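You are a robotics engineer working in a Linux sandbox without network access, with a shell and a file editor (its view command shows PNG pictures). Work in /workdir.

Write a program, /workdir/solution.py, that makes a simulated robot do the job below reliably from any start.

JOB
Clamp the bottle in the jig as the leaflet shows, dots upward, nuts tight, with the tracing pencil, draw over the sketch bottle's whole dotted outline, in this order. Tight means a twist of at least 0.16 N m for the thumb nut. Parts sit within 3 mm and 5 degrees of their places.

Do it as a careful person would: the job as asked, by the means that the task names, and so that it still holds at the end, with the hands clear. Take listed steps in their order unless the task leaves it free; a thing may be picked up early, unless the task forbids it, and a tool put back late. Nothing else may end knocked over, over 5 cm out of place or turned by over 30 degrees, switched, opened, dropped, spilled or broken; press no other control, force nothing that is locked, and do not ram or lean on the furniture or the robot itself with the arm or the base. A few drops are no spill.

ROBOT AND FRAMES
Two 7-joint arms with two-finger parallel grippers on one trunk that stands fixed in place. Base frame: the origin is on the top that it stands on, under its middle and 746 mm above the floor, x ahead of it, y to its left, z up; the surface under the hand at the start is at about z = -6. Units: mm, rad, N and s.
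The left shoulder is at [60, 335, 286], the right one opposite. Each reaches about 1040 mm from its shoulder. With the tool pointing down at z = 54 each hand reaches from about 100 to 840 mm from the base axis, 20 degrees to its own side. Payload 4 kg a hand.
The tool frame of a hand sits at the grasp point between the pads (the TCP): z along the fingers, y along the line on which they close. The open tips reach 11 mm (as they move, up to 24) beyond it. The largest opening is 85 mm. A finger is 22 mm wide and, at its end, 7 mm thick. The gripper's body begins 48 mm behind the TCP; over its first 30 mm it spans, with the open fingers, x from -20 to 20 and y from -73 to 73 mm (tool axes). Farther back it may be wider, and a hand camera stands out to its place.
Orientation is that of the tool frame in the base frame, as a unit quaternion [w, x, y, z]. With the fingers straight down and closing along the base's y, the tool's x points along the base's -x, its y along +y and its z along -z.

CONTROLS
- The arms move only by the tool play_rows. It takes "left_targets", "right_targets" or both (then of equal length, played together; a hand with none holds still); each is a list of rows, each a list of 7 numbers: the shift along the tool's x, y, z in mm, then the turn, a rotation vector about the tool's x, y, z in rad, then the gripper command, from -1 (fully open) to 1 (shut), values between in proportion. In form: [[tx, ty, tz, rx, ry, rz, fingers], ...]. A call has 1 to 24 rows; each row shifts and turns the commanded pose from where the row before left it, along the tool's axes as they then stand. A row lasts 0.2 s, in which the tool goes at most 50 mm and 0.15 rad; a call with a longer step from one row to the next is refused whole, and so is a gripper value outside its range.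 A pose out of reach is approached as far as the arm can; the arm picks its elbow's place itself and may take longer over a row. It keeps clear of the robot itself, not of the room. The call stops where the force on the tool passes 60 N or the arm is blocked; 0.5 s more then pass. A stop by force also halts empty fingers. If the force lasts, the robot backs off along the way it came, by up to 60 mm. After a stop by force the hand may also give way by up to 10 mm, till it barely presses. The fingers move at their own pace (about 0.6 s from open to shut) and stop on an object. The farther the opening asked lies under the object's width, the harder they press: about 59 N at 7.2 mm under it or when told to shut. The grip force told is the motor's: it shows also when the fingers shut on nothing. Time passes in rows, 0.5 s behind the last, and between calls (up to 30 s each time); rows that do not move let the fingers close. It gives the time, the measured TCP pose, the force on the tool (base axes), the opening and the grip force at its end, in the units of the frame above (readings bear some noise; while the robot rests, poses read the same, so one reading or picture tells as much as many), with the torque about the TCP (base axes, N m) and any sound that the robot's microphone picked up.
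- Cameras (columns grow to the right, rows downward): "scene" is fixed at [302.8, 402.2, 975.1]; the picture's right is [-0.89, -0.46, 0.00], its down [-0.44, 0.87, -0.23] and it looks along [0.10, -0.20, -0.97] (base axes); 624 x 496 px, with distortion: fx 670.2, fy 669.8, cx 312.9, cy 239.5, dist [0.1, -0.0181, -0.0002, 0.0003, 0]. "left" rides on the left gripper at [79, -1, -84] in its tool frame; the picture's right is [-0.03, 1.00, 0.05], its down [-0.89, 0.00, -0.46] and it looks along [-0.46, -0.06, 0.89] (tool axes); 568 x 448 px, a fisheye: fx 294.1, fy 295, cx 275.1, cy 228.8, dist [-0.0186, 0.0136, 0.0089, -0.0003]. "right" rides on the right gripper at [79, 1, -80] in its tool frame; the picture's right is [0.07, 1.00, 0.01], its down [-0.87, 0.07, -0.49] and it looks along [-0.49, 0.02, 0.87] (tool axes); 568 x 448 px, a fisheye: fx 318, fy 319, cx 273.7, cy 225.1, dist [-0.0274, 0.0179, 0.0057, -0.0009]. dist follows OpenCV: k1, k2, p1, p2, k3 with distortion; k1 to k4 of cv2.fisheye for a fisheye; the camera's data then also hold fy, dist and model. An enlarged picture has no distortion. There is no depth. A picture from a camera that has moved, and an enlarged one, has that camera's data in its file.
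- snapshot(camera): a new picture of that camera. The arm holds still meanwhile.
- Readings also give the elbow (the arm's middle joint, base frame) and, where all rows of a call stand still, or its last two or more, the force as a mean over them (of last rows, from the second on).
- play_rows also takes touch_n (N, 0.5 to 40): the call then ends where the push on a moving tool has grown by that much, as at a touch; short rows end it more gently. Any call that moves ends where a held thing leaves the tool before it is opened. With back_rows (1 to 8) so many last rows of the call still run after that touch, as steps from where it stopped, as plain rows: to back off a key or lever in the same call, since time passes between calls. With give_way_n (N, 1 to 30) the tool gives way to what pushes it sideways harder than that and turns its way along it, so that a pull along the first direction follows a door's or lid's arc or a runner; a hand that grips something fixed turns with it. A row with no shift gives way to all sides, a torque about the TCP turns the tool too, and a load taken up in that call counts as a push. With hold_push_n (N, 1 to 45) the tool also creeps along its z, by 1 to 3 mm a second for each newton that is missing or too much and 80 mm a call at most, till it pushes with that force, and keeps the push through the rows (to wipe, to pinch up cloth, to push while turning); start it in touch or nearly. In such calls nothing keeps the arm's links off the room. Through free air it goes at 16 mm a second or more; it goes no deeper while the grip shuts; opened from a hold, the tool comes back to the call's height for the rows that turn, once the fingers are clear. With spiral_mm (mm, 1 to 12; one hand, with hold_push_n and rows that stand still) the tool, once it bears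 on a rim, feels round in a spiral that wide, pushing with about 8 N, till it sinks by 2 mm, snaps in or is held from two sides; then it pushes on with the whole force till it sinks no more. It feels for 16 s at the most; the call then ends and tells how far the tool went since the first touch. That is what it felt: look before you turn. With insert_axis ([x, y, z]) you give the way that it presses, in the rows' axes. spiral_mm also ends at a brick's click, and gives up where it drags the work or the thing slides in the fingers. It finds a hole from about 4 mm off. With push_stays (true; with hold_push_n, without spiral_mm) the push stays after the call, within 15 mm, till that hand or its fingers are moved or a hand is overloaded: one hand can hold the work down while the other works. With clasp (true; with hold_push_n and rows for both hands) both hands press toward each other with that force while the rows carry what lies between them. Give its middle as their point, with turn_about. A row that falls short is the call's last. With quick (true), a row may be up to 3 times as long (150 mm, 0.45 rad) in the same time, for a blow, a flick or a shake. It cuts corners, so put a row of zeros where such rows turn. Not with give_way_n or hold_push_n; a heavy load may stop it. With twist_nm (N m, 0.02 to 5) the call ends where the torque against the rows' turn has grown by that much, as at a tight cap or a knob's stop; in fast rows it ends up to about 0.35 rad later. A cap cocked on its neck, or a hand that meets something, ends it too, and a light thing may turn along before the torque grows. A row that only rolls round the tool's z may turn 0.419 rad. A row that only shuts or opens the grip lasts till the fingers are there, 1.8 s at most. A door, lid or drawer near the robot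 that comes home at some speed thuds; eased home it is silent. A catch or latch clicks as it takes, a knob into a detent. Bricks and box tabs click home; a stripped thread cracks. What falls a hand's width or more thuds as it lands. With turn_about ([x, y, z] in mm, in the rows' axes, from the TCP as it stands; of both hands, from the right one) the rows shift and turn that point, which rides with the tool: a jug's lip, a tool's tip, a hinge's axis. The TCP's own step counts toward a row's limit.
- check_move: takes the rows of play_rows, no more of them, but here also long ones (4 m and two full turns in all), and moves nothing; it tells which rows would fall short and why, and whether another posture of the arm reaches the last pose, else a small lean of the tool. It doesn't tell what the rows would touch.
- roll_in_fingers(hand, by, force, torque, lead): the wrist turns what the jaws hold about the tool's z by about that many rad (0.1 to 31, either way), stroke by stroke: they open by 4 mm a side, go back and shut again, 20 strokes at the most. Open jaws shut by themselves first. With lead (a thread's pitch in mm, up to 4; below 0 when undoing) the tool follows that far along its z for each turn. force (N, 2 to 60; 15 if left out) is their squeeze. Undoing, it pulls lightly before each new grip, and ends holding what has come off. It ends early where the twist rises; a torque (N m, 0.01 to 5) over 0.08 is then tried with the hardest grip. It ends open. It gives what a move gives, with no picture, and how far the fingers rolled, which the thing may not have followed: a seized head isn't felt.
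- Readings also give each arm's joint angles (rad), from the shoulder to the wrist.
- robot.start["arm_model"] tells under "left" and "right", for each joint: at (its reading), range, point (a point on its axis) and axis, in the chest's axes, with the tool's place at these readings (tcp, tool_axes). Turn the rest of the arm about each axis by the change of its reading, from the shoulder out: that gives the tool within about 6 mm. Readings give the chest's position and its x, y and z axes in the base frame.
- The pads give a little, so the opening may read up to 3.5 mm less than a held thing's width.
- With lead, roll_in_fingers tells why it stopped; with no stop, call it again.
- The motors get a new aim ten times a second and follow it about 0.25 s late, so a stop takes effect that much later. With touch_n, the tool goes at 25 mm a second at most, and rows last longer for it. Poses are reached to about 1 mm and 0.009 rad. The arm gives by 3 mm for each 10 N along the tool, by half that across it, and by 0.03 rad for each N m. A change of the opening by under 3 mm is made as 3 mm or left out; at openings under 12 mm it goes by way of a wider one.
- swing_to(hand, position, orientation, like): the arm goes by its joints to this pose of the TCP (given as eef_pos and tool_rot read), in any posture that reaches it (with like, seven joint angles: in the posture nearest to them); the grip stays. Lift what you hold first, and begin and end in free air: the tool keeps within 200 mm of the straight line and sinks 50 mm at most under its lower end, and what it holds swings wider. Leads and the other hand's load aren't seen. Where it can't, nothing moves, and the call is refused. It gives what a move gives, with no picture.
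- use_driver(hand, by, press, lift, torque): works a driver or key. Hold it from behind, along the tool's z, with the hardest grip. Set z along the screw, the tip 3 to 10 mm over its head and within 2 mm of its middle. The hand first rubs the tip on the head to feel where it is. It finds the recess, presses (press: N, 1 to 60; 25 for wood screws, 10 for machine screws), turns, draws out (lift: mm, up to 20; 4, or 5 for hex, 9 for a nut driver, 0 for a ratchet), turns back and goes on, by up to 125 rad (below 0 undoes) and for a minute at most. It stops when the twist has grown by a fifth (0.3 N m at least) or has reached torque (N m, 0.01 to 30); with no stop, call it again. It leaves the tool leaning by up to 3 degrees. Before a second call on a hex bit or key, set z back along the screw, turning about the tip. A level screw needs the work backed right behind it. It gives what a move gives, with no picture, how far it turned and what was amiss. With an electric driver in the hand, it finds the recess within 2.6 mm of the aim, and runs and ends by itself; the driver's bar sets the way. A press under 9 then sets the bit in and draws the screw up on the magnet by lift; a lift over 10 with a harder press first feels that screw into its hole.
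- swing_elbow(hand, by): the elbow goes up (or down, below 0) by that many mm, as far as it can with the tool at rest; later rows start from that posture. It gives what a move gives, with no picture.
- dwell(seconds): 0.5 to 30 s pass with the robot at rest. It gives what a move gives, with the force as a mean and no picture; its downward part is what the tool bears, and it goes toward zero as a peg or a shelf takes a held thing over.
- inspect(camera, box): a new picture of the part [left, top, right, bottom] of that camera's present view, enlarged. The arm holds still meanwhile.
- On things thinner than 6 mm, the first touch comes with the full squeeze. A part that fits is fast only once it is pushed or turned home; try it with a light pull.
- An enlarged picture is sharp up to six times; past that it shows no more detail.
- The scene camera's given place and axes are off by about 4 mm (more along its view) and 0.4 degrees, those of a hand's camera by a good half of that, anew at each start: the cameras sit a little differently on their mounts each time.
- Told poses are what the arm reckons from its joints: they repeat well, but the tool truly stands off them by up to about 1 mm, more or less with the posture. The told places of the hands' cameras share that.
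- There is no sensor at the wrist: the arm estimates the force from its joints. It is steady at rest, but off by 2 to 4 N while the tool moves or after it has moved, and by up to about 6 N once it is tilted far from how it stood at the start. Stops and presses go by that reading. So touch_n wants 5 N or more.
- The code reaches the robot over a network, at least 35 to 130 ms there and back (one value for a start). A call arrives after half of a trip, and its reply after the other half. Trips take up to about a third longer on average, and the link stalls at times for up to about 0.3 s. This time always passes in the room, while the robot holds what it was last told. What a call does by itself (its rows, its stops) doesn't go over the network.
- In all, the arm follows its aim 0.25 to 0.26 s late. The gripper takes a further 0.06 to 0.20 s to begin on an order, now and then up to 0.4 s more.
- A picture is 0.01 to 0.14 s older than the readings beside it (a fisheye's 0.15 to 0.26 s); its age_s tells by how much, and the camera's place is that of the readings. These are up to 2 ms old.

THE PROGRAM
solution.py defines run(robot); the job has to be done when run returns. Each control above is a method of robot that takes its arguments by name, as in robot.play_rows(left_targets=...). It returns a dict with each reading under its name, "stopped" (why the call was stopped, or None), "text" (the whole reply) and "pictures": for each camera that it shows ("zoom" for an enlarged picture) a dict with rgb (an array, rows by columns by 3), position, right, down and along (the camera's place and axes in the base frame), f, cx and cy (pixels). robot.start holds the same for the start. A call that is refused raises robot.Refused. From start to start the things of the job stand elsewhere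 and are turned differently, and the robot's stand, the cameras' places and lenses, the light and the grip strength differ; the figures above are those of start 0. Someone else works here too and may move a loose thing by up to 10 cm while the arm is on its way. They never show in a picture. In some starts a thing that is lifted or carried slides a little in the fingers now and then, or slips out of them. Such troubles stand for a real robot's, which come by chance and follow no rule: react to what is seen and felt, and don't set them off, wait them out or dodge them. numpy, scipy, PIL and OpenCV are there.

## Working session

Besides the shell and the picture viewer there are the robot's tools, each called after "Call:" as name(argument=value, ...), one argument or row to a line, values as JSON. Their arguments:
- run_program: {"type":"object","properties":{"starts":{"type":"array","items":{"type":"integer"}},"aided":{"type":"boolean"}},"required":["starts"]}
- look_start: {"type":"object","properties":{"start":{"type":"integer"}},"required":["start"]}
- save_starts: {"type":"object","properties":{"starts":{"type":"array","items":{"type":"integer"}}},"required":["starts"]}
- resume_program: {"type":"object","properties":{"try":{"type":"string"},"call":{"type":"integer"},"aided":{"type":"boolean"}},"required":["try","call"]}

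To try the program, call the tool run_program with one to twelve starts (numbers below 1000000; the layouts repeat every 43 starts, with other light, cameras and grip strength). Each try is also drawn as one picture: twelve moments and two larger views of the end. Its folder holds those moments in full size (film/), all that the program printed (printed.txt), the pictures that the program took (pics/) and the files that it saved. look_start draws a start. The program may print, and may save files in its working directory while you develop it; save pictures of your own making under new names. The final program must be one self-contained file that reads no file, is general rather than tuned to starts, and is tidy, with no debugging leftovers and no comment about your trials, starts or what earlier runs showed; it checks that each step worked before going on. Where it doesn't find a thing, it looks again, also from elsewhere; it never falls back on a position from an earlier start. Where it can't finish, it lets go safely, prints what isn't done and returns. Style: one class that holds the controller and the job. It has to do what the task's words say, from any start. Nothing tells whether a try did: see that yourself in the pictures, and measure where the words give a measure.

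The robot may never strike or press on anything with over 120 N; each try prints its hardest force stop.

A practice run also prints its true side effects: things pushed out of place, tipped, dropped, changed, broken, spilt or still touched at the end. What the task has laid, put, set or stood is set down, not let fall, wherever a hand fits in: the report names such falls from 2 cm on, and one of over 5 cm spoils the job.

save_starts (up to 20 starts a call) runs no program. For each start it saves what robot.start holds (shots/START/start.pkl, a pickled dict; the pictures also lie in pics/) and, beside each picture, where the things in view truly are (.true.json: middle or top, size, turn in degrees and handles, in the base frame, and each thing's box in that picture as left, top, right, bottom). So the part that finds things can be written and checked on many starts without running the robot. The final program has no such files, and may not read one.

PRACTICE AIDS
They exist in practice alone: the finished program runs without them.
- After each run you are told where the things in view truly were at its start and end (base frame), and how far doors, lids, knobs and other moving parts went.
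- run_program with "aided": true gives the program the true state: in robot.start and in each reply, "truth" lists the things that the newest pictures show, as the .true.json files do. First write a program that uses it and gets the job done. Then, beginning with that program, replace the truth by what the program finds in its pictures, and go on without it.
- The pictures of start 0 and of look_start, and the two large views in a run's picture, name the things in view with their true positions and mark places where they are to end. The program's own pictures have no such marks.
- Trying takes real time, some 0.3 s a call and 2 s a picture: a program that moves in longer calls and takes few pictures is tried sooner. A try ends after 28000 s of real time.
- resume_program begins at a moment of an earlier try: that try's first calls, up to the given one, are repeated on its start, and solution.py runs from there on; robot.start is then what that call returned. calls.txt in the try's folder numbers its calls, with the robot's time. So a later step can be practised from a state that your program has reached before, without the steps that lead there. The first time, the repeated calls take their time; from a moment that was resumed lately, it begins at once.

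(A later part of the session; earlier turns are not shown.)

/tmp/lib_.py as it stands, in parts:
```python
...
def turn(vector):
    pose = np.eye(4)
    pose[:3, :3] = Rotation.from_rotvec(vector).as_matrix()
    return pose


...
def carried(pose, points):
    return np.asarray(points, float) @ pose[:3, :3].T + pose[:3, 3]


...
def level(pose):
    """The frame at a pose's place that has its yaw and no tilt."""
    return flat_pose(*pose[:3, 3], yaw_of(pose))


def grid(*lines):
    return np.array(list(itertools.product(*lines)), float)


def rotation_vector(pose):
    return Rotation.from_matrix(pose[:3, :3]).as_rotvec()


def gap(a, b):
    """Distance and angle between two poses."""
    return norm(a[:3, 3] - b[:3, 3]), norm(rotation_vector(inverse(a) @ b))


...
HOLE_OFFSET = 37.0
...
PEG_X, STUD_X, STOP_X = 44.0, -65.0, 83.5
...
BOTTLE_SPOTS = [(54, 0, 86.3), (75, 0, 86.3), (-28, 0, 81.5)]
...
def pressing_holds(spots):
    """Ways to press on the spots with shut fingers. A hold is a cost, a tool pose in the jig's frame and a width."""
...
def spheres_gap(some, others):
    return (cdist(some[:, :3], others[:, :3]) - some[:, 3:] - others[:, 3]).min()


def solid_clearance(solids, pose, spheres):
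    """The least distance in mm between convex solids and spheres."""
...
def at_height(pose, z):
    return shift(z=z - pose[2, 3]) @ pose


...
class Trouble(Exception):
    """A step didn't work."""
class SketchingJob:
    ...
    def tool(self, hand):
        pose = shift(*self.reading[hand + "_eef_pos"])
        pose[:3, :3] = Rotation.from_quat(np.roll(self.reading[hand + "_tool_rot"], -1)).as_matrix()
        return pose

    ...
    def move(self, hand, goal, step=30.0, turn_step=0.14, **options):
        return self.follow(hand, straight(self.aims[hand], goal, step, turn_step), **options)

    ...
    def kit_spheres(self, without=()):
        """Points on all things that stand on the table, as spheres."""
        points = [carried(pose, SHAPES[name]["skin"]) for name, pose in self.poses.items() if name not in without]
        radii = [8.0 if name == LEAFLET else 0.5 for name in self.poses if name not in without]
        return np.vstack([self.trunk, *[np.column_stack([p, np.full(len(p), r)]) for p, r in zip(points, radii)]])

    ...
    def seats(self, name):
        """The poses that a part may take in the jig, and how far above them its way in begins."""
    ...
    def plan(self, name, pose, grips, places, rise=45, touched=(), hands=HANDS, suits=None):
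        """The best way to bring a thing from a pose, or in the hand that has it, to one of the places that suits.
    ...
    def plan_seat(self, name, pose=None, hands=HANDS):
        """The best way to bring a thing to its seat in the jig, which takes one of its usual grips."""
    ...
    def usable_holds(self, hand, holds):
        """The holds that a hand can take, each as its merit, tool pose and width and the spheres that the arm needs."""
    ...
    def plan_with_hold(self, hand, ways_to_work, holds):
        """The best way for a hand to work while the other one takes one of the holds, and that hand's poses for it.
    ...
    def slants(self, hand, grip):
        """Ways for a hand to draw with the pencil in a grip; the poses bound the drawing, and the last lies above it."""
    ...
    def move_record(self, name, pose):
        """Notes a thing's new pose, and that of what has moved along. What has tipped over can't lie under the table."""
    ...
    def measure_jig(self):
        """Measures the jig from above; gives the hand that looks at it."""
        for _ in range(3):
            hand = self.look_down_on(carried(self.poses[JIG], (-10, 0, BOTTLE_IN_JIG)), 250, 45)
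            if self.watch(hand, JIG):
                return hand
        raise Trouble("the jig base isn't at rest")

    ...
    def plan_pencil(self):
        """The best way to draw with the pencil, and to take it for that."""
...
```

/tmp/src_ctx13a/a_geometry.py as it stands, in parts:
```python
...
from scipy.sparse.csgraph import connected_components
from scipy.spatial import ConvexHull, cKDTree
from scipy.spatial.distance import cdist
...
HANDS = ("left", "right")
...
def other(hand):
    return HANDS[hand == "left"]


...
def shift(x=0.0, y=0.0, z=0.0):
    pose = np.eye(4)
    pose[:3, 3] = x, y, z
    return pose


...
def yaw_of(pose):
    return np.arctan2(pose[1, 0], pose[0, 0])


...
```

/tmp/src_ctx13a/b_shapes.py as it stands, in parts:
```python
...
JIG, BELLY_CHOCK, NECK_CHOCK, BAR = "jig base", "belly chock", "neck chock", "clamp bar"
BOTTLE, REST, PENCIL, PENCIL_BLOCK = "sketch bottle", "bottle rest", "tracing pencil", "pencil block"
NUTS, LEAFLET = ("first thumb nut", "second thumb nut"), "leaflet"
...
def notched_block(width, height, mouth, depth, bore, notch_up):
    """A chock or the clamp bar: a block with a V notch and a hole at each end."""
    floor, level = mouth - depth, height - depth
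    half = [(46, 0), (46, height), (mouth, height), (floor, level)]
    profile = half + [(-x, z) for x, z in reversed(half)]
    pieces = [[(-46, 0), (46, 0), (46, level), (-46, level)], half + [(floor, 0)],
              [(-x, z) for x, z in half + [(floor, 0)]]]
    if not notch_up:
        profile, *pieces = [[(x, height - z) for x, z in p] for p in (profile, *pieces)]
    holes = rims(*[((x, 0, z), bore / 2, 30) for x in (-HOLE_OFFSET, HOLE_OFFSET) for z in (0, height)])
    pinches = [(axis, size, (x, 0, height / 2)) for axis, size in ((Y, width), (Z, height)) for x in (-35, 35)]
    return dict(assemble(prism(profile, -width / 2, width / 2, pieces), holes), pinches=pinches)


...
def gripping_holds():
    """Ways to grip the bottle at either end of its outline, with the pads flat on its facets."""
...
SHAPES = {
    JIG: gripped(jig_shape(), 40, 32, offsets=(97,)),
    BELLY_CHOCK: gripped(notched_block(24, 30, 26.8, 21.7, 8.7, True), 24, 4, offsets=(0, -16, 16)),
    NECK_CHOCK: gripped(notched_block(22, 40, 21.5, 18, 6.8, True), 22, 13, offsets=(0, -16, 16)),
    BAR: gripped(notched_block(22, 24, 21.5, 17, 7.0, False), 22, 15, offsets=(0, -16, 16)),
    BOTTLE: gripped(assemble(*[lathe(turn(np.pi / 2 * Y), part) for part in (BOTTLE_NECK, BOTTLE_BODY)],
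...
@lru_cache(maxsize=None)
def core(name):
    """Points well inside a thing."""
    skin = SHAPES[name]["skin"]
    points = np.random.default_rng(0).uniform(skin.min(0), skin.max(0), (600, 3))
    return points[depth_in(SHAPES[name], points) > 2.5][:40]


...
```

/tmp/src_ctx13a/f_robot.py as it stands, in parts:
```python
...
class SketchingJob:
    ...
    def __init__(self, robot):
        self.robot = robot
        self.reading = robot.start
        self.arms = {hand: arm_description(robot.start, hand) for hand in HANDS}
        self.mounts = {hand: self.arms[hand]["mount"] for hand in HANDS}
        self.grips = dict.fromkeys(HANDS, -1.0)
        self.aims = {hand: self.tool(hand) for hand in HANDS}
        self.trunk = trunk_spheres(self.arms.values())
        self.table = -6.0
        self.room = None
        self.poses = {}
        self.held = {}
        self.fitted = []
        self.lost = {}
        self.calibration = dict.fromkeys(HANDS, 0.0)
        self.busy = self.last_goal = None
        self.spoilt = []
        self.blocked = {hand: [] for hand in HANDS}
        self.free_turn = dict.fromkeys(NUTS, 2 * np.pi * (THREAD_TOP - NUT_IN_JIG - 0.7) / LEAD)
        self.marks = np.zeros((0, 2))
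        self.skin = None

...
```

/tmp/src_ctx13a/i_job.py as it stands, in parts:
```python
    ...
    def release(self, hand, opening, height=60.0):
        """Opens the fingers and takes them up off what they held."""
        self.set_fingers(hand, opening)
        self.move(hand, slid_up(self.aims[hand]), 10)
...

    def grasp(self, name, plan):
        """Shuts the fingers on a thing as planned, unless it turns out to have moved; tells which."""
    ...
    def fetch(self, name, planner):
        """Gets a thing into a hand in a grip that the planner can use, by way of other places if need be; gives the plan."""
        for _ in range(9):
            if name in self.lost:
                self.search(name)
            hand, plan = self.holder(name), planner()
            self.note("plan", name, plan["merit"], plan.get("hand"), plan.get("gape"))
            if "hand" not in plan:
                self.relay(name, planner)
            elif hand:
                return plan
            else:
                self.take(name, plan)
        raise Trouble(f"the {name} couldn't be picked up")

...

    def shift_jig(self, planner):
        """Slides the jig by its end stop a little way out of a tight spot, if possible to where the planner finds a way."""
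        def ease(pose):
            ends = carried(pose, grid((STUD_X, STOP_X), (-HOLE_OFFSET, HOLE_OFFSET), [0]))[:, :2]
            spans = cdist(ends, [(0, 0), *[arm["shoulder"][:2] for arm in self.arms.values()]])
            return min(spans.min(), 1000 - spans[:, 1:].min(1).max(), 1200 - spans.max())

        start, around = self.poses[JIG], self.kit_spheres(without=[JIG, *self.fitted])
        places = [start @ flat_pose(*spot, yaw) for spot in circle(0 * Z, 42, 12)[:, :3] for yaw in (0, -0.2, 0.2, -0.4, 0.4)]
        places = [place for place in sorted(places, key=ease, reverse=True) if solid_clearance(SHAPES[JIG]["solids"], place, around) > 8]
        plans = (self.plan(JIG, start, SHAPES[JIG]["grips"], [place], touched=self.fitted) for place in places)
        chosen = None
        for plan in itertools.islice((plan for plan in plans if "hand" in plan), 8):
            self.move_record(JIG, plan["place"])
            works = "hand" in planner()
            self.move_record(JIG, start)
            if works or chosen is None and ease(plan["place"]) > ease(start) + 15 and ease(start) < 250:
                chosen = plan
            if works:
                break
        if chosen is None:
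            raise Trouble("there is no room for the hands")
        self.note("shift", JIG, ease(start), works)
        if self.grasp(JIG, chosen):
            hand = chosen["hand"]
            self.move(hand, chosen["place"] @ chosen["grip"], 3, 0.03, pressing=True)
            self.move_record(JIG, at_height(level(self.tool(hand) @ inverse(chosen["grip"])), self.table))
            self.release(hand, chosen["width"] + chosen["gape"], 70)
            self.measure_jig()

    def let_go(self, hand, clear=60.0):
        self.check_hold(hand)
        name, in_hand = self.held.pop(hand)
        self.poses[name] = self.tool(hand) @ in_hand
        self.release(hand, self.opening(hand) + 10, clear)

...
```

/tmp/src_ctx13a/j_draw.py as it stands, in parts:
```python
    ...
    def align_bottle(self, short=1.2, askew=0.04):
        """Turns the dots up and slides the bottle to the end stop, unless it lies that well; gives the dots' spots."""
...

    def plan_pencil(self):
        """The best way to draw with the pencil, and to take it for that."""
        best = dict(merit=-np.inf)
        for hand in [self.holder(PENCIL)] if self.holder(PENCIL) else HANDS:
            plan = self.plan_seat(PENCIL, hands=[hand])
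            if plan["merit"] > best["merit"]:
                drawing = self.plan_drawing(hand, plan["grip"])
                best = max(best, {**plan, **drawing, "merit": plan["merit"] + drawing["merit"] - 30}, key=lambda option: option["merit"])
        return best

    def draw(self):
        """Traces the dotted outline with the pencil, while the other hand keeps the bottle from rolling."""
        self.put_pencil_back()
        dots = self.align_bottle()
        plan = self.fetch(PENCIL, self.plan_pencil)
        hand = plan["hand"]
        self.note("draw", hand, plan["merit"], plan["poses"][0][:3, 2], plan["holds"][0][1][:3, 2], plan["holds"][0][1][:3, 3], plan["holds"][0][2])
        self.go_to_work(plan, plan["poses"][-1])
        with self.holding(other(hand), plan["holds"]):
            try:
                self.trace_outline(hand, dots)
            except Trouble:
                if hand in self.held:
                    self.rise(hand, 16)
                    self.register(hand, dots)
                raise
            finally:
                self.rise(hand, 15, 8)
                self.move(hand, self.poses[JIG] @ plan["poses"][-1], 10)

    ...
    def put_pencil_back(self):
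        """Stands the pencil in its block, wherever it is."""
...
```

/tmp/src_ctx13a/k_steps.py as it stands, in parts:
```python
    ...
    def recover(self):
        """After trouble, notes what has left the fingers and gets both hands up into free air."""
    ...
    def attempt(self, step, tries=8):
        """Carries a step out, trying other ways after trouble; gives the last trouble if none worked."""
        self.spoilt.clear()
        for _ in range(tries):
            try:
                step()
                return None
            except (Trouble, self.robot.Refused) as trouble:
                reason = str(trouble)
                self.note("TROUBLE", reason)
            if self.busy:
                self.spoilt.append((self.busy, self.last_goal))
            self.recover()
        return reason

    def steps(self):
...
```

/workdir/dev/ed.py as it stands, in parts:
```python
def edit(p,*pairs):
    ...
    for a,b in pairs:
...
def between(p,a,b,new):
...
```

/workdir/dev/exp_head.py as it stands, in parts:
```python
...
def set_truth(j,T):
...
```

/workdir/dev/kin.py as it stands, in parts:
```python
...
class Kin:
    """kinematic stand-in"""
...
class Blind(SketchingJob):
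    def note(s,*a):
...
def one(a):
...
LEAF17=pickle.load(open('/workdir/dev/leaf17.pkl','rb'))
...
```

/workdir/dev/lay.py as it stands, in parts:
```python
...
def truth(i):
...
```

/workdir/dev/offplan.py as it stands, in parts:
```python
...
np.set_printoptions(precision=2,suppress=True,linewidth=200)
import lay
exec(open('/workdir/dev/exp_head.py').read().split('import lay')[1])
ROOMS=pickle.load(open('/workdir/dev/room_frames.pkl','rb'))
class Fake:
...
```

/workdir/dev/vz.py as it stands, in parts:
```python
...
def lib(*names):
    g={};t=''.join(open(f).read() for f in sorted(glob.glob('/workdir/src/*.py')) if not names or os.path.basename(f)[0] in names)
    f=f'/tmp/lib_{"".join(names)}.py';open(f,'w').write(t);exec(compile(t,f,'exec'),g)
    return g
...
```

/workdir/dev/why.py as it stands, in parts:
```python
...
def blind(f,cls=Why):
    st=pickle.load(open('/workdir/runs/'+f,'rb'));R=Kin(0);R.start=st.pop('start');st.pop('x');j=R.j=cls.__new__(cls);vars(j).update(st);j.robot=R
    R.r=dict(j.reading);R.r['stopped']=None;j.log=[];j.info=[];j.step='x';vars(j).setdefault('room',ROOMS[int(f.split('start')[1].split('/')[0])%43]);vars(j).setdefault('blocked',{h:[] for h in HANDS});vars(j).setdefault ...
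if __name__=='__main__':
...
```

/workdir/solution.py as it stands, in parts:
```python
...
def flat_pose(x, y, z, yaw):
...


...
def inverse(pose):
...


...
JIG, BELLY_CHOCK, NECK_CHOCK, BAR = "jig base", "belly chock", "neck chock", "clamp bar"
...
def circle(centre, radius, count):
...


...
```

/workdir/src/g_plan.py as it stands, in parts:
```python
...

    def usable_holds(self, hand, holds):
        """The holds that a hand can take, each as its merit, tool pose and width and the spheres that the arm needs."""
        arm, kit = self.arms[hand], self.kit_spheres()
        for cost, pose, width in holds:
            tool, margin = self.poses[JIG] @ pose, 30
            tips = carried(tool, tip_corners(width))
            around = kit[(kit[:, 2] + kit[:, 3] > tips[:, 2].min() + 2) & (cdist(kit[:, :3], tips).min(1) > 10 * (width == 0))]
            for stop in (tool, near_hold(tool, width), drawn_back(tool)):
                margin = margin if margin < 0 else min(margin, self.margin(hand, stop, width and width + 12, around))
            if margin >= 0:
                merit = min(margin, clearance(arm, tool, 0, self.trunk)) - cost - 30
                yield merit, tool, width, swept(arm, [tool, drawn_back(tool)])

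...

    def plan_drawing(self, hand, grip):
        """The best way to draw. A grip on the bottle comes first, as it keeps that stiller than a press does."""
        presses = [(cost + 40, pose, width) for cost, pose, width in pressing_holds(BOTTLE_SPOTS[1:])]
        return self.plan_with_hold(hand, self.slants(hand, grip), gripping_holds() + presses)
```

```bash
cd /workdir/dev && export OMP_NUM_THREADS=1 && python3 - <<'E'
from ed import *
edit('src/i_job.py',('''        """Slides the jig by its end stop a little way out of a tight spot, if possible to where the planner finds a way."""
''','''        """Slides the jig by its end stop out of a tight spot, 4 cm in all, if possible to where the planner finds a way."""
'''),
('''        places = [start @ flat_pose(*spot, yaw) for spot in circle(0 * Z, 42, 12)[:, :3] for yaw in (0, -0.2, 0.2, -0.4, 0.4)]
''','''        home = start @ inverse(self.jig_shift)
        places = [home @ flat_pose(*spot, yaw) for spot in circle(0 * Z, 40, 12)[:, :3] for yaw in (0, -0.2, 0.2, -0.4, 0.4)]
'''),
('''            self.release(hand, chosen["width"] + chosen["gape"], 70)
''','''            self.jig_shift = inverse(home) @ self.poses[JIG]
            self.release(hand, chosen["width"] + chosen["gape"], 70)
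'''))
edit('src/f_robot.py',('''        self.lost = {}
''','''        self.lost = {}
        self.jig_shift = np.eye(4)
'''))
E
cat > lint.py <<'E'
import ast,sys,collections,builtins
src=open('/workdir/solution.py').read();T=ast.parse(src)
loads=collections.Counter(n.id for n in ast.walk(T) if isinstance(n,ast.Name) and isinstance(n.ctx,ast.Load))
attrs=collections.Counter(n.attr for n in ast.walk(T) if isinstance(n,ast.Attribute) and isinstance(n.ctx,ast.Load))
top=set()
for n in T.body:
    names=[n.name] if isinstance(n,(ast.FunctionDef,ast.ClassDef)) else [(a.asname or a.name) for a in n.names] if isinstance(n,(ast.Import,ast.ImportFrom)) else [x.id for t in getattr(n,'targets',[]) for x in ast.walk(t) if isinstance(x,ast.Name)]
    top|=set(names)
    for k in names:
        if not loads[k] and k!='run':print('unused top',k)
C=[n for n in T.body if isinstance(n,ast.ClassDef)][-1];meth={m.name for m in C.body if isinstance(m,ast.FunctionDef)}
for m in meth:
    if not attrs[m] and m!='__init__':print('unused method',m)
stored={n.attr for n in ast.walk(C) if isinstance(n,ast.Attribute) and isinstance(n.ctx,ast.Store)}
for n in ast.walk(C):
    if isinstance(n,ast.Attribute) and getattr(n.value,'id','')=='self' and n.attr not in meth|stored:print('unknown attr',n.attr,n.lineno)
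for a in stored:
    if not attrs[a]:print('unused attr',a)
for f in [n for n in T.body+C.body if isinstance(n,ast.FunctionDef)]:
    L={n.id for n in ast.walk(f) if isinstance(n,ast.Name) and isinstance(n.ctx,ast.Load)}
    S={n.id for n in ast.walk(f) if isinstance(n,ast.Name) and isinstance(n.ctx,ast.Store)}|{n.arg for n in ast.walk(f) if isinstance(n,ast.arg)}|{n.name for n in ast.walk(f) if isinstance(n,ast.FunctionDef) and n is not f}
    for k in S-L-{'_','self'}:print('unused local',f.name,k)
    for k in L-S-top-set(dir(builtins)):print('undefined',f.name,k)
    for k in S&top:print('shadows',f.name,k)
ls=[len(l) for l in src.split('\n')];print(len(ls),'lines; >120:',sum(l>120 for l in ls),'>130:',sum(l>130 for l in ls),'>140:',sum(l>140 for l in ls))
E
./build.sh && python3 lint.py; cat ../src/c_fit.py ../src/d0_spot.py
```

```text
unused top cKDTree
shadows notched_block level
shadows pressing_holds spot
shadows pencil_block_shape core
shadows outward_at spot
shadows free_spots spot
shadows places_on_table spot
shadows shift_jig spot
shadows turn_bottle slide
shadows touch_down spot
undefined attempt trouble
2528 lines; >120: 63 >130: 15 >140: 1


# ---------------------------------------------------------------- fitting shapes to pictures

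def hidden(points, eye, bodies):
    """Which points the bodies, as (solids, pose) pairs, screen from the eye."""
    screened = np.zeros(len(points), bool)
    for solids, pose in bodies:
        back = inverse(pose)
        local, local_eye = carried(back, points), carried(back, eye)
        for faces in solids:
            start = local @ faces[:, :3].T + faces[:, 3] + 0.15
            slope = (local_eye - local) @ faces[:, :3].T + 1e-9
            cut = -start / slope
            screened |= np.where(slope < 0, cut, 0).max(1).clip(0) < np.where(slope > 0, cut, 1).min(1)
    return screened


def outline(shape, eye):
    """Points and tangents of a shape's edges and of its silhouette from an eye in its own frame."""
    creases = shape["creases"]
    creases = creases[((eye - creases[:, :1]) * creases[:, 2:]).sum(-1).prod(1) < 0]
    points, tangents = [shape["edges"][:, :3], creases[:, 0]], [shape["edges"][:, 3:], creases[:, 1]]
    for frame, height, radius, slope in shape["rounds"]:
        e = carried(inverse(frame), eye)
        cosine = (radius + slope * (e[2] - height)) / (np.hypot(e[0], e[1]) + 1e-9)
        ok = np.abs(cosine) < 0.98
        for side in (-1, 1):
            angle = np.arctan2(e[1], e[0]) + side * np.arccos(cosine[ok])
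            out = np.outer(np.cos(angle), X) + np.outer(np.sin(angle), Y)
            points.append(carried(frame, out * radius[ok, None] + np.outer(height[ok], Z)))
            tangents.append(unit(out * slope[ok, None] + Z) @ frame[:3, :3].T)
    return np.vstack(points), np.vstack(tangents)


def edge_profiles(shape, pose, views, frame, reach, others, steps=15):
    """Contrast across the visible edges of a shape, sampled to reach mm on either side of them.

    Gives, for each edge point, the contrasts, the spacing of the samples in mm, and how far the edge
    moves for each part of a twist in frame.
    """
    found = [(np.zeros((0, 2 * steps + 1)), np.zeros(0), np.zeros((0, 6)))]
    for view in views:
        eye = view["pose"][:3, 3]
        points, tangents = outline(shape, carried(inverse(pose), eye))
        points, tangents = carried(pose, points), tangents @ pose[:3, :3].T
        across = np.cross(tangents, unit(points - eye))
        ok = in_picture(view, project(view, points), 5) & (norm(across) > 0.2)
        ok[ok] = ~hidden(points[ok], eye, [(shape["solids"], pose), *view["screens"], *others])
        if not ok.any():
            continue
        points, tangents, across = points[ok], tangents[ok], unit(across[ok])
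        pixels = project(view, points)
        along = unit(project(view, points + 0.1 * tangents) - pixels)
        per_mm = (project(view, points + 0.1 * across) - pixels) * 10
        per_mm -= along * (per_mm * along).sum(1, keepdims=True)
        scale = np.median(norm(per_mm))
        spacing = max(reach / steps, 0.3 / scale)
        blur = max(1.0, 0.8 * spacing * scale)
        line = pixels[:, None] + per_mm[:, None] * (np.arange(-steps, steps + 1) * spacing)[:, None]
        image = tones(view, blur)
        over, beside = blur * unit(per_mm)[:, None], 1.5 * blur * along[:, None]
        ahead = [sample(image, line + over + k * beside) for k in (-1, 0, 1)]
        behind = [sample(image, line - over + k * beside) for k in (-1, 0, 1)]
        contrast = norm(sum(ahead) - sum(behind)) / 3
        askew = norm(ahead[2] + behind[2] - ahead[0] - behind[0]) / 3
        lever = np.cross(points - frame[:3, 3], across)
        found.append(((contrast - askew).clip(0), np.full(len(points), spacing),
                      np.hstack([across @ frame[:3, :3], lever @ frame[:3, :3]])))
    return [np.concatenate(part) for part in zip(*found)]


def search_pose(shape, pose, views, frame, spans, others=()):
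    """The pose with the strongest edges among all twists in frame that stay within spans."""
    spans = np.asarray(spans, float)
    reach = norm(spans[:3]) + 0.5 * norm(spans[3:]) * shape["radius"]
    contrast, spacing, motion = edge_profiles(shape, pose, views, frame, reach, others, steps=24)
    if len(contrast) < 12:
        return pose
    some = slice(None, None, 1 + len(contrast) // 350)
    merit = np.pad(contrast / (contrast + 0.06), ((0, 0), (1, 1)))[some]
    counts = (25, 25, 25, 11, 11, 11) if np.count_nonzero(spans[:3]) < 3 else (17, 17, 17, 5, 5, 5)
    ranges = [np.linspace(-s, s, n) if s else [0.0] for s, n in zip(spans, counts)]
    twists = np.stack(np.meshgrid(*ranges), -1).reshape(-1, 6)
    cells = (twists @ (motion / spacing[:, None])[some].T + 25.5).astype(int).clip(0, 50)
    return nudged(pose, frame, twists[merit[np.arange(len(merit)), cells].sum(1).argmax()])


def nearest_edges(contrast, spacing):
    """For each profile the offset in mm of its best peak near the middle, and that peak's contrast."""
    steps = contrast.shape[1] // 2
    left, middle, right = contrast[:, :-2], contrast[:, 1:-1], contrast[:, 2:]
    offsets = np.arange(1 - steps, steps)
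    merit = np.where((middle >= left) & (middle > right), middle / (middle + 0.08), 0)
    best = np.arange(len(contrast)), (merit * np.exp(-2 * (offsets / steps) ** 2)).argmax(1)
    bend = np.minimum(left[best] + right[best] - 2 * middle[best], -1e-9)
    fraction = (0.5 * (left[best] - right[best]) / bend).clip(-0.5, 0.5)
    return (offsets[best[1]] + fraction) * spacing, np.where(merit[best] > 0, middle[best], 0)


def refine_pose(shape, pose, views, frame, slack, others=(), reaches=(2.0, 1.2, 1.0)):
    """Least-squares fit to the nearest edges; slack is how much each part of a twist in frame may give.

    Gives the pose and its support: the share of the visible edges that the pictures show, taken
    along the frame's x or y, whichever is less.
    """
    stiffness = 1 / np.maximum(slack, 1e-7) ** 2
    total, support = np.zeros(6), 0.0
    for reach in reaches:
        contrast, spacing, motion = edge_profiles(shape, pose, views, frame, reach, others)
        if len(contrast) < 12:
            return pose, 0.0
        offset, strength = nearest_edges(contrast, spacing)
        noise = np.maximum(3 * spacing, shape["vague"])
        twist = np.zeros(6)
        for width in (3, 2, 1, 1):
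            miss = (offset - motion @ twist) / (width * noise)
            weight = strength ** 2 / (strength ** 2 + 0.04 ** 2) / (1 + miss ** 2) ** 2 / (2 * noise) ** 2
            normal = (motion.T * weight) @ motion + np.diag(stiffness)
            twist = np.linalg.solve(normal, motion.T @ (weight * offset) - stiffness * total)
        pose, total = nudged(pose, frame, twist), total + twist
        met = (np.abs(offset - motion @ twist) < 1.7 * noise) & (strength > 0.035)
        support = min(np.average(met, weights=motion[:, axis] ** 2 + 1e-6) for axis in (0, 1))
    return pose, float(support)


def fit_near(name, pose, view, others, span, tilt=0.0):
    """Fits a thing at rest within span mm of a pose; gives the pose and its support.

    One picture tells little about how far away a small round thing is, so that keeps its height.
    """
    shape, standing = SHAPES[name], abs(pose[2, 2]) > 0.999 and name in ROUND
    depth, spin = (0, 0) if standing else (min(2, shape["radius"] / 20), 4 / shape["radius"])
    frame, reaches = level(pose @ shift(*middle_of(shape))), (2.0, 1.2, 1.0)
    if np.abs(pose[2, :3]).max() < 0.999:
        tilt, reaches = 0.15, (5.0, 4.0, 3.0, *reaches)
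    seen = search_pose(shape, pose, [view], frame, [span, span, 0, 0, 0, spin], others)
    frame = seen @ inverse(pose) @ frame
    seen = search_pose(shape, seen, [view], frame, [2, 2, 1.5 * depth, 0, 0, spin / 6], others)
    return refine_pose(shape, seen, [view], frame, [3, 3, depth + 40 * tilt, tilt, tilt, spin], others, reaches)


# ---------------------------------------------------------------- spotting things on the table
# Pictures are laid onto level planes at several heights. A pattern is a set of points, each of which
# counts one channel of the plane at its height; it is slid over a square of the table.

def in_sight(view, points):
    """Which points lie in a view, unscreened by the robot, and their pixels."""
    pixels = project(view, points)
    return in_picture(view, pixels) & (sample(view["clear"], pixels) > 0), pixels


def clear_pixels(view, spheres):
    """The part of a picture in which neither the spheres nor the camera's own hand show."""
    eye, clear = view["pose"][:3, 3], cv2.erode((view["rgb"].max(-1) > 0).astype(np.uint8), np.ones((5, 5)))
    corners = unit(grid(*[(-1, 0, 1)] * 3))
    for sphere in spheres[unit(spheres[:, :3] - eye) @ view["pose"][:3, 2] > 0.1 + spheres[:, 3] / norm(spheres[:, :3] - eye)]:
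        cv2.fillConvexPoly(clear, cv2.convexHull(project(view, sphere[:3] + sphere[3] * corners).astype(np.int32)), 0)
    return clear


def slide(patterns, channels, middle, reach, step, count):
    """The best few places of the patterns within reach of a middle, as scores and poses.

    A pattern is a pose, its points there and their channels' numbers; channels gives these for a plane's points.
    """
    size = 2 * int(reach / step) + 1
    border = int(max(np.abs(points[:, :2]).max() for _, points, _ in patterns) / step) + 2
    line = step * np.arange(-border - size // 2, border + size // 2 + 1)
    plane = np.stack(np.meshgrid(line, line, 0, indexing="ij"), -1)[:, :, 0] + middle
    layer = lru_cache(maxsize=None)(lambda height: channels(plane + height * step * Z))
    best, winner = np.full((size, size), -np.inf, np.float32), np.zeros((size, size), int)
    for index, (_, points, numbers) in enumerate(patterns):
        cells = (points / step).round().astype(int) + [border, border, 0]
        score = np.zeros((size, size), np.float32)
        for (x, y, height), number in zip(cells.tolist(), numbers):
            score += layer(height)[number, x:x + size, y:y + size]
        score /= len(cells)
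        winner[score > best] = index
        best = np.maximum(best, score)
    peaks = np.argwhere(best == ndimage.maximum_filter(best, 13))
    peaks = peaks[np.argsort(-best[tuple(peaks.T)])[:count]]
    return [(float(best[x, y]), shift(*plane[x + border, y + border]) @ patterns[winner[x, y]][0]) for x, y in peaks]


def leaflet_patterns():
    """Points on a leaflet of each size and turn: dark ones on its drawings and before its foot, and blank ones."""
    columns, gaps = np.array([-0.36, -0.123, 0.114, 0.351]), (-0.48, -0.243, -0.005, 0.233, 0.475)
    across = [u + offset for u in columns for offset in (-0.05, 0, 0.05)]
    dark = [(u, s) for u in across for s in (0.63, 0.17 if u < 0 else 0.235, -0.035)]
    dark += [(side * u, s) for side in (-1, 1) for u in (0.54, 0.58) for s in (0.01, 0.05, 0.1)]
    blank = [(u, s) for u in gaps for s in (0.2, 0.35, 0.66, 0.78)] + [(u, s) for u in columns for s in (0.52, 0.8)]
    blank += [(u, 0.04) for u in np.linspace(-0.45, 0.45, 8)]
    points = np.array([(u, 0.32 * s, 0.632 * s) if s > 0 else (u, s, 0) for u, s in dark + blank])
    return [(turn(yaw * Z), carried(turn(yaw * Z), width * points), [0] * len(dark) + [1] * len(blank))
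            for width in (400, 423, 446) for yaw in np.arange(120) * np.pi / 60]


def spot_leaflet(views, table):
    """The score and pose of what looks most like the leaflet in the views."""
    def channels(points):
        total, weight = 0, 1e-6
        for view in views:
            seen, pixels = in_sight(view, points)
            blue = sample(tones(view, 2.0), pixels)[..., 2]
            darkness = ((ndimage.maximum_filter(blue * seen, 11) - blue) / 0.4).clip(0, 1)
            total, weight = total + seen * (2 * darkness - 1), weight + seen
        return np.float32([total / weight, -total / weight])

    return slide(leaflet_patterns(), channels, (150, 0, table), 750, 8.0, 1)[0]


def grain_frame(views, frame):
    """A frame on the table, turned so that its x runs along the wood's grain, as the wall behind the table does."""
    def streaks(turned):
        plane = carried(turned, grid(np.arange(-500, 500, 8), np.arange(-560, -60, 2), [0])).reshape(125, -1, 3)
        total = 0.0
        for view in views:
            seen, pixels = in_sight(view, plane)
            slopes = np.diff(sample(tones(view, 1.0)[..., 1], pixels)).clip(-0.01, 0.01) * seen[:, 1:] * seen[:, :-1]
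            total += np.square(ndimage.uniform_filter1d(slopes, 25, axis=0)).sum()
        return total

    return max((frame @ turn(angle * Z) for angle in np.linspace(-0.5, 0.5, 51)), key=streaks)


def edge_channels(view, points):
    """How clear an edge a view shows at the points of a plane, in each of eight directions."""
    seen, pixels = in_sight(view, points)
    image = sample(tones(view, 0.5 * np.median(norm(np.diff(pixels[::8], axis=1)))), pixels)
    dx, dy = [cv2.Sobel(image, -1, *order, scale=0.25) for order in ((0, 1), (1, 0))]
    xx, xy, yy = [cv2.transform(a * b, np.ones((1, 3))) for a, b in ((dx, dx), (dx, dy), (dy, dy))]
    across = [np.sqrt(np.abs(s * s * xx - 2 * s * c * xy + c * c * yy)) for c, s in circle(0 * Z, 1, 16)[:8, :2].tolist()]
    contrast = (np.array(across) - np.roll(across, 4, 0)).clip(0) * cv2.erode(seen.astype(np.uint8), None)
    clarity = contrast ** 2 / (contrast ** 2 + 0.07 ** 2)
    return np.array([0.4 * part + 0.6 * cv2.dilate(part, None) - 0.7 * cv2.blur(part, (15, 15)) for part in clarity])


def edge_patterns(shape, stance, alike, eye, step):
    """The edges that a shape in a stance shows to an eye, at each turn about the upright."""
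    patterns = []
    turns = int(2 * np.pi / alike * norm(carried(stance, shape["skin"])[:, :2]).max() / (2.5 * step)) + 1
    for yaw in np.arange(turns) * 2 * np.pi / alike / turns:
        pose = turn(yaw * Z) @ stance
        points, tangents = outline(shape, carried(inverse(pose), eye))
        some = np.linspace(0, len(points) - 1, 140).astype(int)
        points, tangents = carried(pose, points[some]), tangents[some] @ pose[:3, :3].T
        rays = (eye - points) / (eye - points)[:, 2:]
        flat = tangents - rays * tangents[:, 2:]
        shown = ~hidden(points, eye, [(shape["solids"], pose)]) & (norm(flat) > 0.3)
        numbers = (np.arctan2(flat[:, 1], flat[:, 0]) * 8 / np.pi).round().astype(int) % 8
        points += rays * ((points[:, 2:] / (6 * step)).round() * 6 * step - points[:, 2:])
        patterns.append((pose, points[shown], numbers[shown]))
    return patterns


def has_tint(name, pose, view, slack):
    """Whether a view shows a thing's colour, give or take some slack, where it would be at a pose."""
    def colour(points):
        seen, pixels = in_sight(view, points[None])
        seen &= ~hidden(points, view["pose"][:3, 3], view["screens"])
        return np.log(np.median(sample(view["rgb"], pixels)[seen | ~seen.any()], 0) + 5.0)

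    around = np.vstack([circle(pose[:3, 3], SHAPES[name]["radius"] + more, 40)[:, :3] for more in (20, 70, 120)])
    own = colour(carried(pose, core(name)))
    tint, (low, high) = np.append(-np.diff(own), own.max() - colour(around).max()), np.transpose(TINTS[name])
    return ((tint > low - slack) & (tint < high + slack)).all()


def spot(name, upset, view, middle, reach, slack=0.0):
    """Poses, the likeliest first, at which a view shows something like a thing within reach of a middle."""
    shape, eye = SHAPES[name], view["pose"][:3, 3]
    step = 3.0 if shape["radius"] > 80 else 2.2 if upset == 2 and name not in NUTS else 1.5
    tiles = int(reach / (0.25 * (eye[2] - middle[2]))) + 1
    found = []
    for centre in middle + grid(*[reach * ((2 * np.arange(tiles) + 1) / tiles - 1)] * 2, [0]):
        if in_sight(view, centre + reach / tiles * grid(*[np.linspace(-1, 1, 5)] * 2, [0])[None])[0].any():
            for stance, alike in stances(name, upset):
                patterns = edge_patterns(shape, stance, alike, eye - centre, step)
                found += slide(patterns, partial(edge_channels, view), centre, reach / tiles + step, step, 4)
    found.sort(key=lambda option: -option[0])
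    return (pose for score, pose in found if score > 0.3 and has_tint(name, pose, view, slack))
```

```bash
cd /workdir/dev && cat > rolls.py <<'E'
import json,re,sys,glob,numpy as np
for d in sorted(glob.glob('/workdir/runs/%s_*'%sys.argv[1])):
    N=[e['note'] for e in map(json.loads,open(d+'/spy.jsonl')) if 'note' in e]
    R=np.array([[float(v) for v in re.findall(r'\[([^\]]*)\]',n)[-1].split()] for n in N if n.startswith('register')])
    D=[n.split()[-1][:4] for n in N if n.startswith('draw ')]
    B=' '.join('|' if n.startswith('STEP') else '%s/%s'%tuple(n.split()[2:4]) for n in N if re.match(r'bottle \d|STEP (tra|che)',n))
    if len(R):print(d[-3:],int(d[-3:])%43,'hold',D,'n',len(R),'short %.1f..%.1f roll %.1f..%.1f'%(R[:,0].min(),R[:,0].max(),R[:,1].min(),R[:,1].max()),B)
E
python3 rolls.py 045; python3 rolls.py 043 | grep "'0'"; python3 rolls.py 041 | grep "'0'"; sed 's/true.*worst//' /tmp/kin1_c.txt | cut -c1-200 | tail -12
```

```text
406 19 hold ['52.0'] n 23 short 0.3..0.9 roll -1.0..-0.7 -0.5/-2.6 -0.6/0.3 | 2.7/-5.2 | | 2.5/-5.3 -0.5/-0.2 | 0.3/-1.0
409 22 hold ['52.0'] n 25 short 0.3..1.3 roll -0.4..0.2 -0.0/-1.7 | 5.4/-5.3 -0.1/-0.9 | 0.4/-0.7
416 29 hold ['0'] n 24 short 0.2..1.9 roll -5.2..-1.6 0.0/4.7 -0.1/1.1 | | 0.5/8.7 -0.1/0.1 | 1.0/-5.0 -0.0/-1.2
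417 30 hold ['52.0'] n 28 short -0.9..1.0 roll -0.5..-0.2 -0.3/-0.3 | 1.3/-5.5 -0.5/0.3 | 0.2/-0.2
418 31 hold ['52.0'] n 24 short 0.6..1.7 roll -0.6..-0.3 -0.3/-0.5 | 2.2/-5.1 0.1/-0.6 | 0.4/-0.8
420 33 hold ['49.3'] n 25 short -1.8..-0.2 roll -0.5..0.2 -0.0/-2.2 | 0.6/-5.1 0.1/0.8 | 0.1/-0.1
425 38 hold ['49.3'] n 23 short -0.8..-0.1 roll -1.0..-0.5 -0.3/-0.1 | 2.8/23.9 0.0/-0.7 | -0.4/-0.8
426 39 hold ['52.0'] n 28 short 0.6..2.3 roll -0.2..0.4 -0.1/3.1 -0.1/5.4 -0.1/5.6 0.1/2.2 | 3.3/9.2 0.1/0.4 | 0.7/-0.2
429 42 hold ['52.0'] n 24 short -0.3..0.8 roll -0.5..0.1 0.2/0.1 | 2.1/-5.0 0.1/0.3 | 2.1/0.1
432 2 hold ['0'] n 26 short -0.8..-0.3 roll -6.1..-1.5 -0.3/1.3 | 3.9/9.8 -0.5/0.1 | -0.1/-5.2 -0.4/-0.8
434 4 hold ['52.0'] n 26 short -0.8..0.4 roll -0.2..0.4 0.8/-4.9 -0.4/-0.7 | 1.1/-5.3 -0.3/0.6 | 0.2/-0.1
441 11 hold ['0'] n 25 short -0.4..0.3 roll -6.2..-2.4 -0.4/-1.3 | 0.9/-19.9 -0.4/0.4 | -0.1/-5.2 -0.4/0.5
384 40 hold ['0'] n 27 short -1.1..0.3 roll -9.4..-4.2 -0.2/-2.6 -0.4/0.1 | 4.0/-5.5 -0.4/-0.2 | -0.7/-9.3 -0.4/-2.2
398 11 hold ['0'] n 26 short -0.3..1.3 roll -5.3..-1.3 -0.1/-5.6 -0.2/-1.3 | 3.6/-4.8 0.0/-0.3 | -0.3/-4.4 0.1/-0.2
355 11 hold ['0', '0'] n 30 short 1.2..2.7 roll -5.4..-0.6 -0.5/-5.0 -0.6/-0.2 | 3.5/-5.4 0.0/-0.3 | 1.3/0.2 1.5/0.4 | 1.1/-5.3 0.9/-0.4
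4/1 sim 727 cpu 80 l23/9/B l23/9/B l10  -1 
8/1 sim 832 cpu 68 r8/9/B l23/9/B r-17  -5 
10/1 sim 938 cpu 56 r17/9/B l18/9/B r-44 PRESS  (-4, 'fitting the ', 'trunk', 'travel>travel>drive>advance') 
11/1 sim 818 cpu 78 r2/9/B l12/9/B l-47 PRESS  (-2, 'fitting the ', 'trunk', 'attempt>mount>bring_over>move') relay tracing pencil -inf shift jig base 101
17/1 sim 817 cpu 44 l22/9/B r19/9/B r-1  (-7, 'putting the ', 'trunk', 'travel>travel>drive>advance') relay clamp bar 16 l>U[ 284 -159]
19/1 sim 901 cpu 129 r18/5/B r6/5/B r-0  -6 
22/1 sim 804 cpu 110 r1/9/B r28/9/B r-0  -2 shift jig base 157 [tight first thumb nut: turn the first thumb nut]
24/1 sim 738 cpu 44 l23/9/B l23/9/B l11  4 
25/1 sim 833 cpu 115 l-2/5/B r23/9/B r-1  -7 
```

```bash
cd /workdir/dev && export OMP_NUM_THREADS=1 && python3 - <<'E'
from ed import *
import re,glob
edit('src/a_geometry.py',('import ConvexHull, cKDTree','import ConvexHull'))
edit('src/b_shapes.py',('floor, level = mouth - depth, height - depth','floor, sole = mouth - depth, height - depth'),('(floor, level)]','(floor, sole)]'),('(46, level), (-46, level)]','(46, sole), (-46, sole)]'),('def core(name)','def core_points(name)'))
for f in glob.glob('/workdir/src/*.py'):
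    s=open(f).read();t=re.sub(r'\bcore\(name\)','core_points(name)',s);t=re.sub(r'(?<![\w.])spot\(name','spot_thing(name',t);t=re.sub(r'(?<![\w.])slide\(','slide_patterns(',t)
    if t!=s:open(f,'w').write(t)
edit('dev/offplan.py',('import lay\n','import lay\nfrom scipy.spatial import cKDTree\n'))
edit('dev/why.py',("vars(j).setdefault('marks'","vars(j).setdefault('jig_shift',np.eye(4));vars(j).setdefault('marks'"))
E
./build.sh; python3 lint.py
cat > t_grip.py <<'E'
from kin import *
def ready(i):
    R=Kin(i);j=R.j=Blind(R);j.reading=R.r;j.log=[];j.info=[];set_truth(j,lay.truth(i));j.room=ROOMS[i];j.step='x'
    if LEAFLET not in j.poses:j.poses[LEAFLET]=LEAF17
    for n in (BELLY_CHOCK,NECK_CHOCK,BOTTLE,BAR,*NUTS):j.poses[n]=shift(z=-6*(n in NUTS))@j.seats(n)[0][0];j.fitted.append(n)
    return j
def look(i):
    j=ready(i);o=f'{i} jig {j.poses[JIG][:2,3].round()} {np.degrees(yaw_of(j.poses[JIG])):.0f}'
    for h in HANDS:
        t=time.time();p=j.plan_seat(PENCIL,hands=[h]);U=list(j.usable_holds(other(h),gripping_holds()))
        g=p.get('grip',SHAPES[PENCIL]['grips'][0][1]);S=list(j.slants(h,g));d=j.plan_with_hold(h,S,gripping_holds())
        best=max([spheres_gap(u[3],s[2]) for u in U for s in S] or [-99])
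        o+=f' | {h} take {p["merit"]:.0f} slants {len(S)} holds {len(U)} plan {d["merit"]:.0f} room {best:.0f} {time.time()-t:.0f}s'
    return o
if __name__=='__main__':
    from multiprocessing import Pool
    with Pool(2) as p:
        for s in p.imap(look,map(int,sys.argv[1:])):print(s,flush=True)
E
timeout 560 python3 t_grip.py 2 7 10 11 29 38 40 8
```

```text
undefined attempt trouble
2528 lines; >120: 64 >130: 15 >140: 1
2 jig [181. -77.] 112 | left take 27 slants 128 holds 56 plan -inf room 6 5s | right take 27 slants 119 holds 50 plan -inf room 7 5s
7 jig [ 272. -250.] -166 | left take 15 slants 61 holds 56 plan -inf room -5 4s | right take 21 slants 80 holds 33 plan -inf room -17 4s
10 jig [ 373. -267.] -163 | left take 9 slants 64 holds 60 plan -inf room 25 4s | right take 27 slants 99 holds 27 plan -inf room -1 3s
11 jig [ 298. -322.] -177 | left take 15 slants 30 holds 52 plan -inf room -4 4s | right take 21 slants 90 holds 20 plan -inf room 1 4s
29 jig [335.   8.] 96 | left take 21 slants 79 holds 67 plan -inf room 5 5s | right take 27 slants 156 holds 52 plan -inf room -1 5s
38 jig [ 444. -239.] 50 | left take -9 slants 53 holds 61 plan -19 room 8 4s | right take 27 slants 154 holds 32 plan -inf room 6 4s
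40 jig [ 280. -289.] 180 | left take 21 slants 40 holds 57 plan -inf room -13 4s | right take 21 slants 79 holds 23 plan -inf room 9 4s
8 jig [ 379. -269.] -133 | left take 9 slants 58 holds 87 plan -2 room 62 5s | right take 27 slants 131 holds 36 plan -14 room 18 3s
```

```bash
cd /workdir/dev && export OMP_NUM_THREADS=1 && cat > t_grip2.py <<'E'
from t_grip import *
def look(i):
    j=ready(i);o=f'{i}';start=j.poses[JIG];around=j.kit_spheres(without=[JIG,*j.fitted])
    for yaw in(-.4,0,.4):
      o+=f'\n  yaw {yaw}:'
      for spot in [0*Z,*circle(0*Z,40,4)[:,:3]]:
        P=start@flat_pose(*spot,yaw)
        if solid_clearance(SHAPES[JIG]['solids'],P,around)<8:o+=' x';continue
        can='hand' in j.plan(JIG,start,SHAPES[JIG]['grips'],[P],touched=j.fitted)
        j.move_record(JIG,P);p=j.plan_pencil();j.move_record(JIG,start)
        o+=' %s%s%.0f%s'%(p.get('hand','-')[0],'G' if 'hand' in p and p['holds'][0][2] else 'p',p['merit'],'' if can else '!')
    return o
if __name__=='__main__':
    from multiprocessing import Pool
    with Pool(2) as p:
        for s in p.imap(look,map(int,sys.argv[1:])):print(s,flush=True)
E
timeout 570 python3 t_grip2.py 2 7 10 11 29 40;  sed 's/true.*worst//' /tmp/kin1_c.txt | cut -c1-200 | tail -8
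```

```text
2
  yaw -0.4: rG-4 rG-4 rG-4 rG-4 rG-3
  yaw 0: lp-25 lG-8 x rG-15 lG1
  yaw 0.4: lp-25 x x lp-25 lG-7
7
  yaw -0.4: rG-14 x x rG3 lG-22
  yaw 0: lp-54 lp-71 lp-77 rG-17 lp-50
  yaw 0.4: lG-36 rp-69 lG-25 lG-25 lp-64
10
  yaw -0.4: rG-4 rG-3 rG-3 x rG12
  yaw 0: rp-29 rp-29 rp-29 x rG-9
  yaw 0.4: lG-22 lG-30 rG-15 lG-22 lG-32
11
  yaw -0.4: rG-16 rG-23 lG-28 rG-7 rG-11
  yaw 0: lp-53 -p-inf lp-62 lG-28 lG-28
  yaw 0.4: lG-26 lG-31 lG-28 lG-21 rp-52
29
  yaw -0.4: rp-29 x rp-29 rG-4 rG-9
  yaw 0: rp-49 x rp-42 rp-41 rp-65
  yaw 0.4: lG-15 x lG-16 lG-12 lG-18
40
  yaw -0.4: rG-16 x rG-16 rG-1 rG-0
  yaw 0: -p-inf -p-inf lp-57 x lp-35
  yaw 0.4: rp-56 rp-80 lG-20 lG-21 lp-50
25/1 sim 833 cpu 115 l-2/5/B r23/9/B r-1  -7 
27/1 sim 778 cpu 98 l23/9/B l8/5/B l13  1 
29/1 sim 861 cpu 101 r12/5/B l23/9/B r-38 PAST PRESS  -7 REACH(findifinding the kit roll)
30/1 sim 762 cpu 99 r9/9/B r17/9/B r4  -2 
33/1 sim 743 cpu 142 l23/9/B l22/9/B r-2  -7 
35/1 sim 764 cpu 147 r17/9/B r23/9/B r4  -2 
38/1 sim 818 cpu 203 r14/5/B r24/9/B r-2  -4 relay tracing pencil -inf shift jig base 321
39/1 sim 808 cpu 220 r10/5/B r14/9/B r-2  -4 REACH(tracicing the outline roll)
```

```bash
cd /workdir/dev && export OMP_NUM_THREADS=1 && python3 - <<'E'
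from ed import *
between('src/i_job.py','    def shift_jig(self, planner):','    def let_go(self','''    def shift_jig(self, planner):
        """Slides the jig by its end stop to where the planner finds a way, or else out of a tight spot; tells whether it could."""
        plan = self.plan_shift(planner)
        self.note("shift", JIG, plan["merit"], rotation_vector(inverse(self.poses[JIG]) @ plan.get("place", self.poses[JIG])))
        if "hand" in plan and self.grasp(JIG, plan):
            hand, start = plan["hand"], self.poses[JIG]
            self.move(hand, plan["place"] @ plan["grip"], 3, 0.03, pressing=True)
            self.move_record(JIG, at_height(level(self.tool(hand) @ inverse(plan["grip"])), self.table))
            self.jig_shift = self.jig_shift @ inverse(start) @ self.poses[JIG]
            self.release(hand, plan["width"] + plan["gape"], 70)
            self.measure_jig()
        return "hand" in plan

''')
edit('src/i_job.py',('''        if "hand" not in plan:
            self.shift_jig(planner)
        elif name == PENCIL:''','''        if "hand" not in plan:
            if not self.shift_jig(planner):
                raise Trouble("there is no room for the hands")
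        elif name == PENCIL:'''))
edit('src/g_plan.py',('''    def usable_holds(self, hand, holds):''','''    def plan_shift(self, planner):
        """The shift of the jig that suits the planner best, or else eases a tight spot. In all it goes 4 cm and 0.4 rad at most."""
        def ease(pose):
            ends = carried(pose, grid((STUD_X, STOP_X), (-HOLE_OFFSET, HOLE_OFFSET), [0]))[:, :2]
            spans = cdist(ends, [(0, 0), *[arm["shoulder"][:2] for arm in self.arms.values()]])
            return min(spans.min(), 1000 - spans[:, 1:].min(1).max(), 1200 - spans.max())

        def judged(plan):
            self.move_record(JIG, plan["place"])
            merit = planner()["merit"] - 0.4 * gap(home, plan["place"])[0]
            self.move_record(JIG, start)
            return dict(plan, merit=merit)

        start, around = self.poses[JIG], self.kit_spheres(without=[JIG, *self.fitted])
        home = start @ inverse(self.jig_shift)
        slid = [home @ flat_pose(*spot, yaw) for spot in circle(0 * Z, 40, 12)[:, :3] for yaw in (0, -0.2, 0.2, -0.4, 0.4)]
        places = [home @ turn(yaw * Z) for yaw in (-0.4, 0.4)] + sorted(slid, key=ease, reverse=True)
        plans = (self.plan(JIG, start, SHAPES[JIG]["grips"], [place], touched=self.fitted)
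                 for place in places if solid_clearance(SHAPES[JIG]["solids"], place, around) > 8)
        best = max(map(judged, itertools.islice((plan for plan in plans if "hand" in plan), 10)),
                   key=lambda plan: (plan["merit"], ease(plan["place"])), default=None)
        if best and (best["merit"] > -np.inf or ease(start) < min(250, ease(best["place"]) - 15)):
            return best
        return dict(merit=-np.inf)

    def usable_holds(self, hand, holds):'''))
between('src/g_plan.py','''
    def plan_drawing(self''',None,'')
edit('src/j_draw.py',('''    def plan_pencil(self):
        """The best way to draw with the pencil, and to take it for that."""''','''    def plan_drawing(self, holds):
        """The best way to draw with the pencil while the other hand takes one of the holds, and to take it for that."""'''),
('''                drawing = self.plan_drawing(hand, plan["grip"])
                best = max(best, {**plan, **drawing, "merit": plan["merit"] + drawing["merit"] - 30}, key=lambda option: option["merit"])
''','''                drawing = self.plan_with_hold(hand, self.slants(hand, plan["grip"]), holds)
                both = {**plan, **drawing, "merit": plan["merit"] + drawing["merit"] - 30}
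                best = max(best, both, key=lambda option: option["merit"])
'''),
('''        """Traces the dotted outline with the pencil, while the other hand keeps the bottle from rolling."""
        self.put_pencil_back()
        dots = self.align_bottle()
        plan = self.fetch(PENCIL, self.plan_pencil)
''','''        """Traces the dotted outline with the pencil, while the other hand keeps the bottle from rolling.

        A grip keeps the bottle stiller than a press does, so the jig is shifted if that makes room for one.
        """
        grips = gripping_holds()
        presses = [(cost + 40, pose, width) for cost, pose, width in pressing_holds(BOTTLE_SPOTS[1:])]
        self.put_pencil_back()
        if not self.spoilt and "hand" not in self.plan_drawing(grips):
            self.shift_jig(partial(self.plan_drawing, grips))
        dots = self.align_bottle()
        plan = self.fetch(PENCIL, partial(self.plan_drawing, grips + presses))
'''))
edit('src/k_steps.py',('''                self.spoilt.append((self.busy, self.last_goal))
            self.recover()
''','''                self.spoilt.append((self.busy, self.last_goal))
            with suppress(self.robot.Refused):
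                self.recover()
'''))
E
tail -5 ../src/g_plan.py; ./build.sh; python3 lint.py; timeout 570 python3 kin.py 0 2 7 10 11 29 38 40 4 | sed 's/true.*worst//' | cut -c1-220
```

```text
        for (spots, enough), hand in itertools.product(choices, sorted(HANDS, key=lambda hand: hand != self.busy)):
            if best["merit"] < enough:
                plan = self.plan_with_hold(hand, self.strokes(hand, name), pressing_holds(spots))
                best = max(best, plan, key=lambda option: option["merit"])
        return best
undefined attempt trouble
2539 lines; >120: 63 >130: 15 >140: 1
2/0 sim 897 cpu 73 l-2/5/P r18/9/B r-1  -6 shift jig base -1
7/0 sim 921 cpu 64 r17/9/B l17/9/B r6  (-3, 'fitting the ', 'trunk', 'mount>bring_over>feel>move') relay belly chock 27 r>U[291 115] shift jig base -13
10/0 sim 944 cpu 71 r17/5/B l20/9/B r-1  -6 shift jig base -4
11/0 sim 779 cpu 84 r2/9/B l5/9/B r-7  -10 shift jig base -16
29/0 sim 845 cpu 94 l8/9/B l23/9/B l-6  -11 REACH(findifinding the kit roll) shift jig base -12
38/0 sim 821 cpu 101 r14/5/B r24/9/B r-2  -4 shift jig base -2
40/0 sim 892 cpu 157 r13/5/B l17/9/B r-7  (-3, 'fitting the ', 'trunk', 'mount>bring_over>feel>move') shift jig base -16
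4/0 sim 776 cpu 113 l23/9/B l23/9/B l13  4 relay first thumb nut -inf shift jig base 5
```

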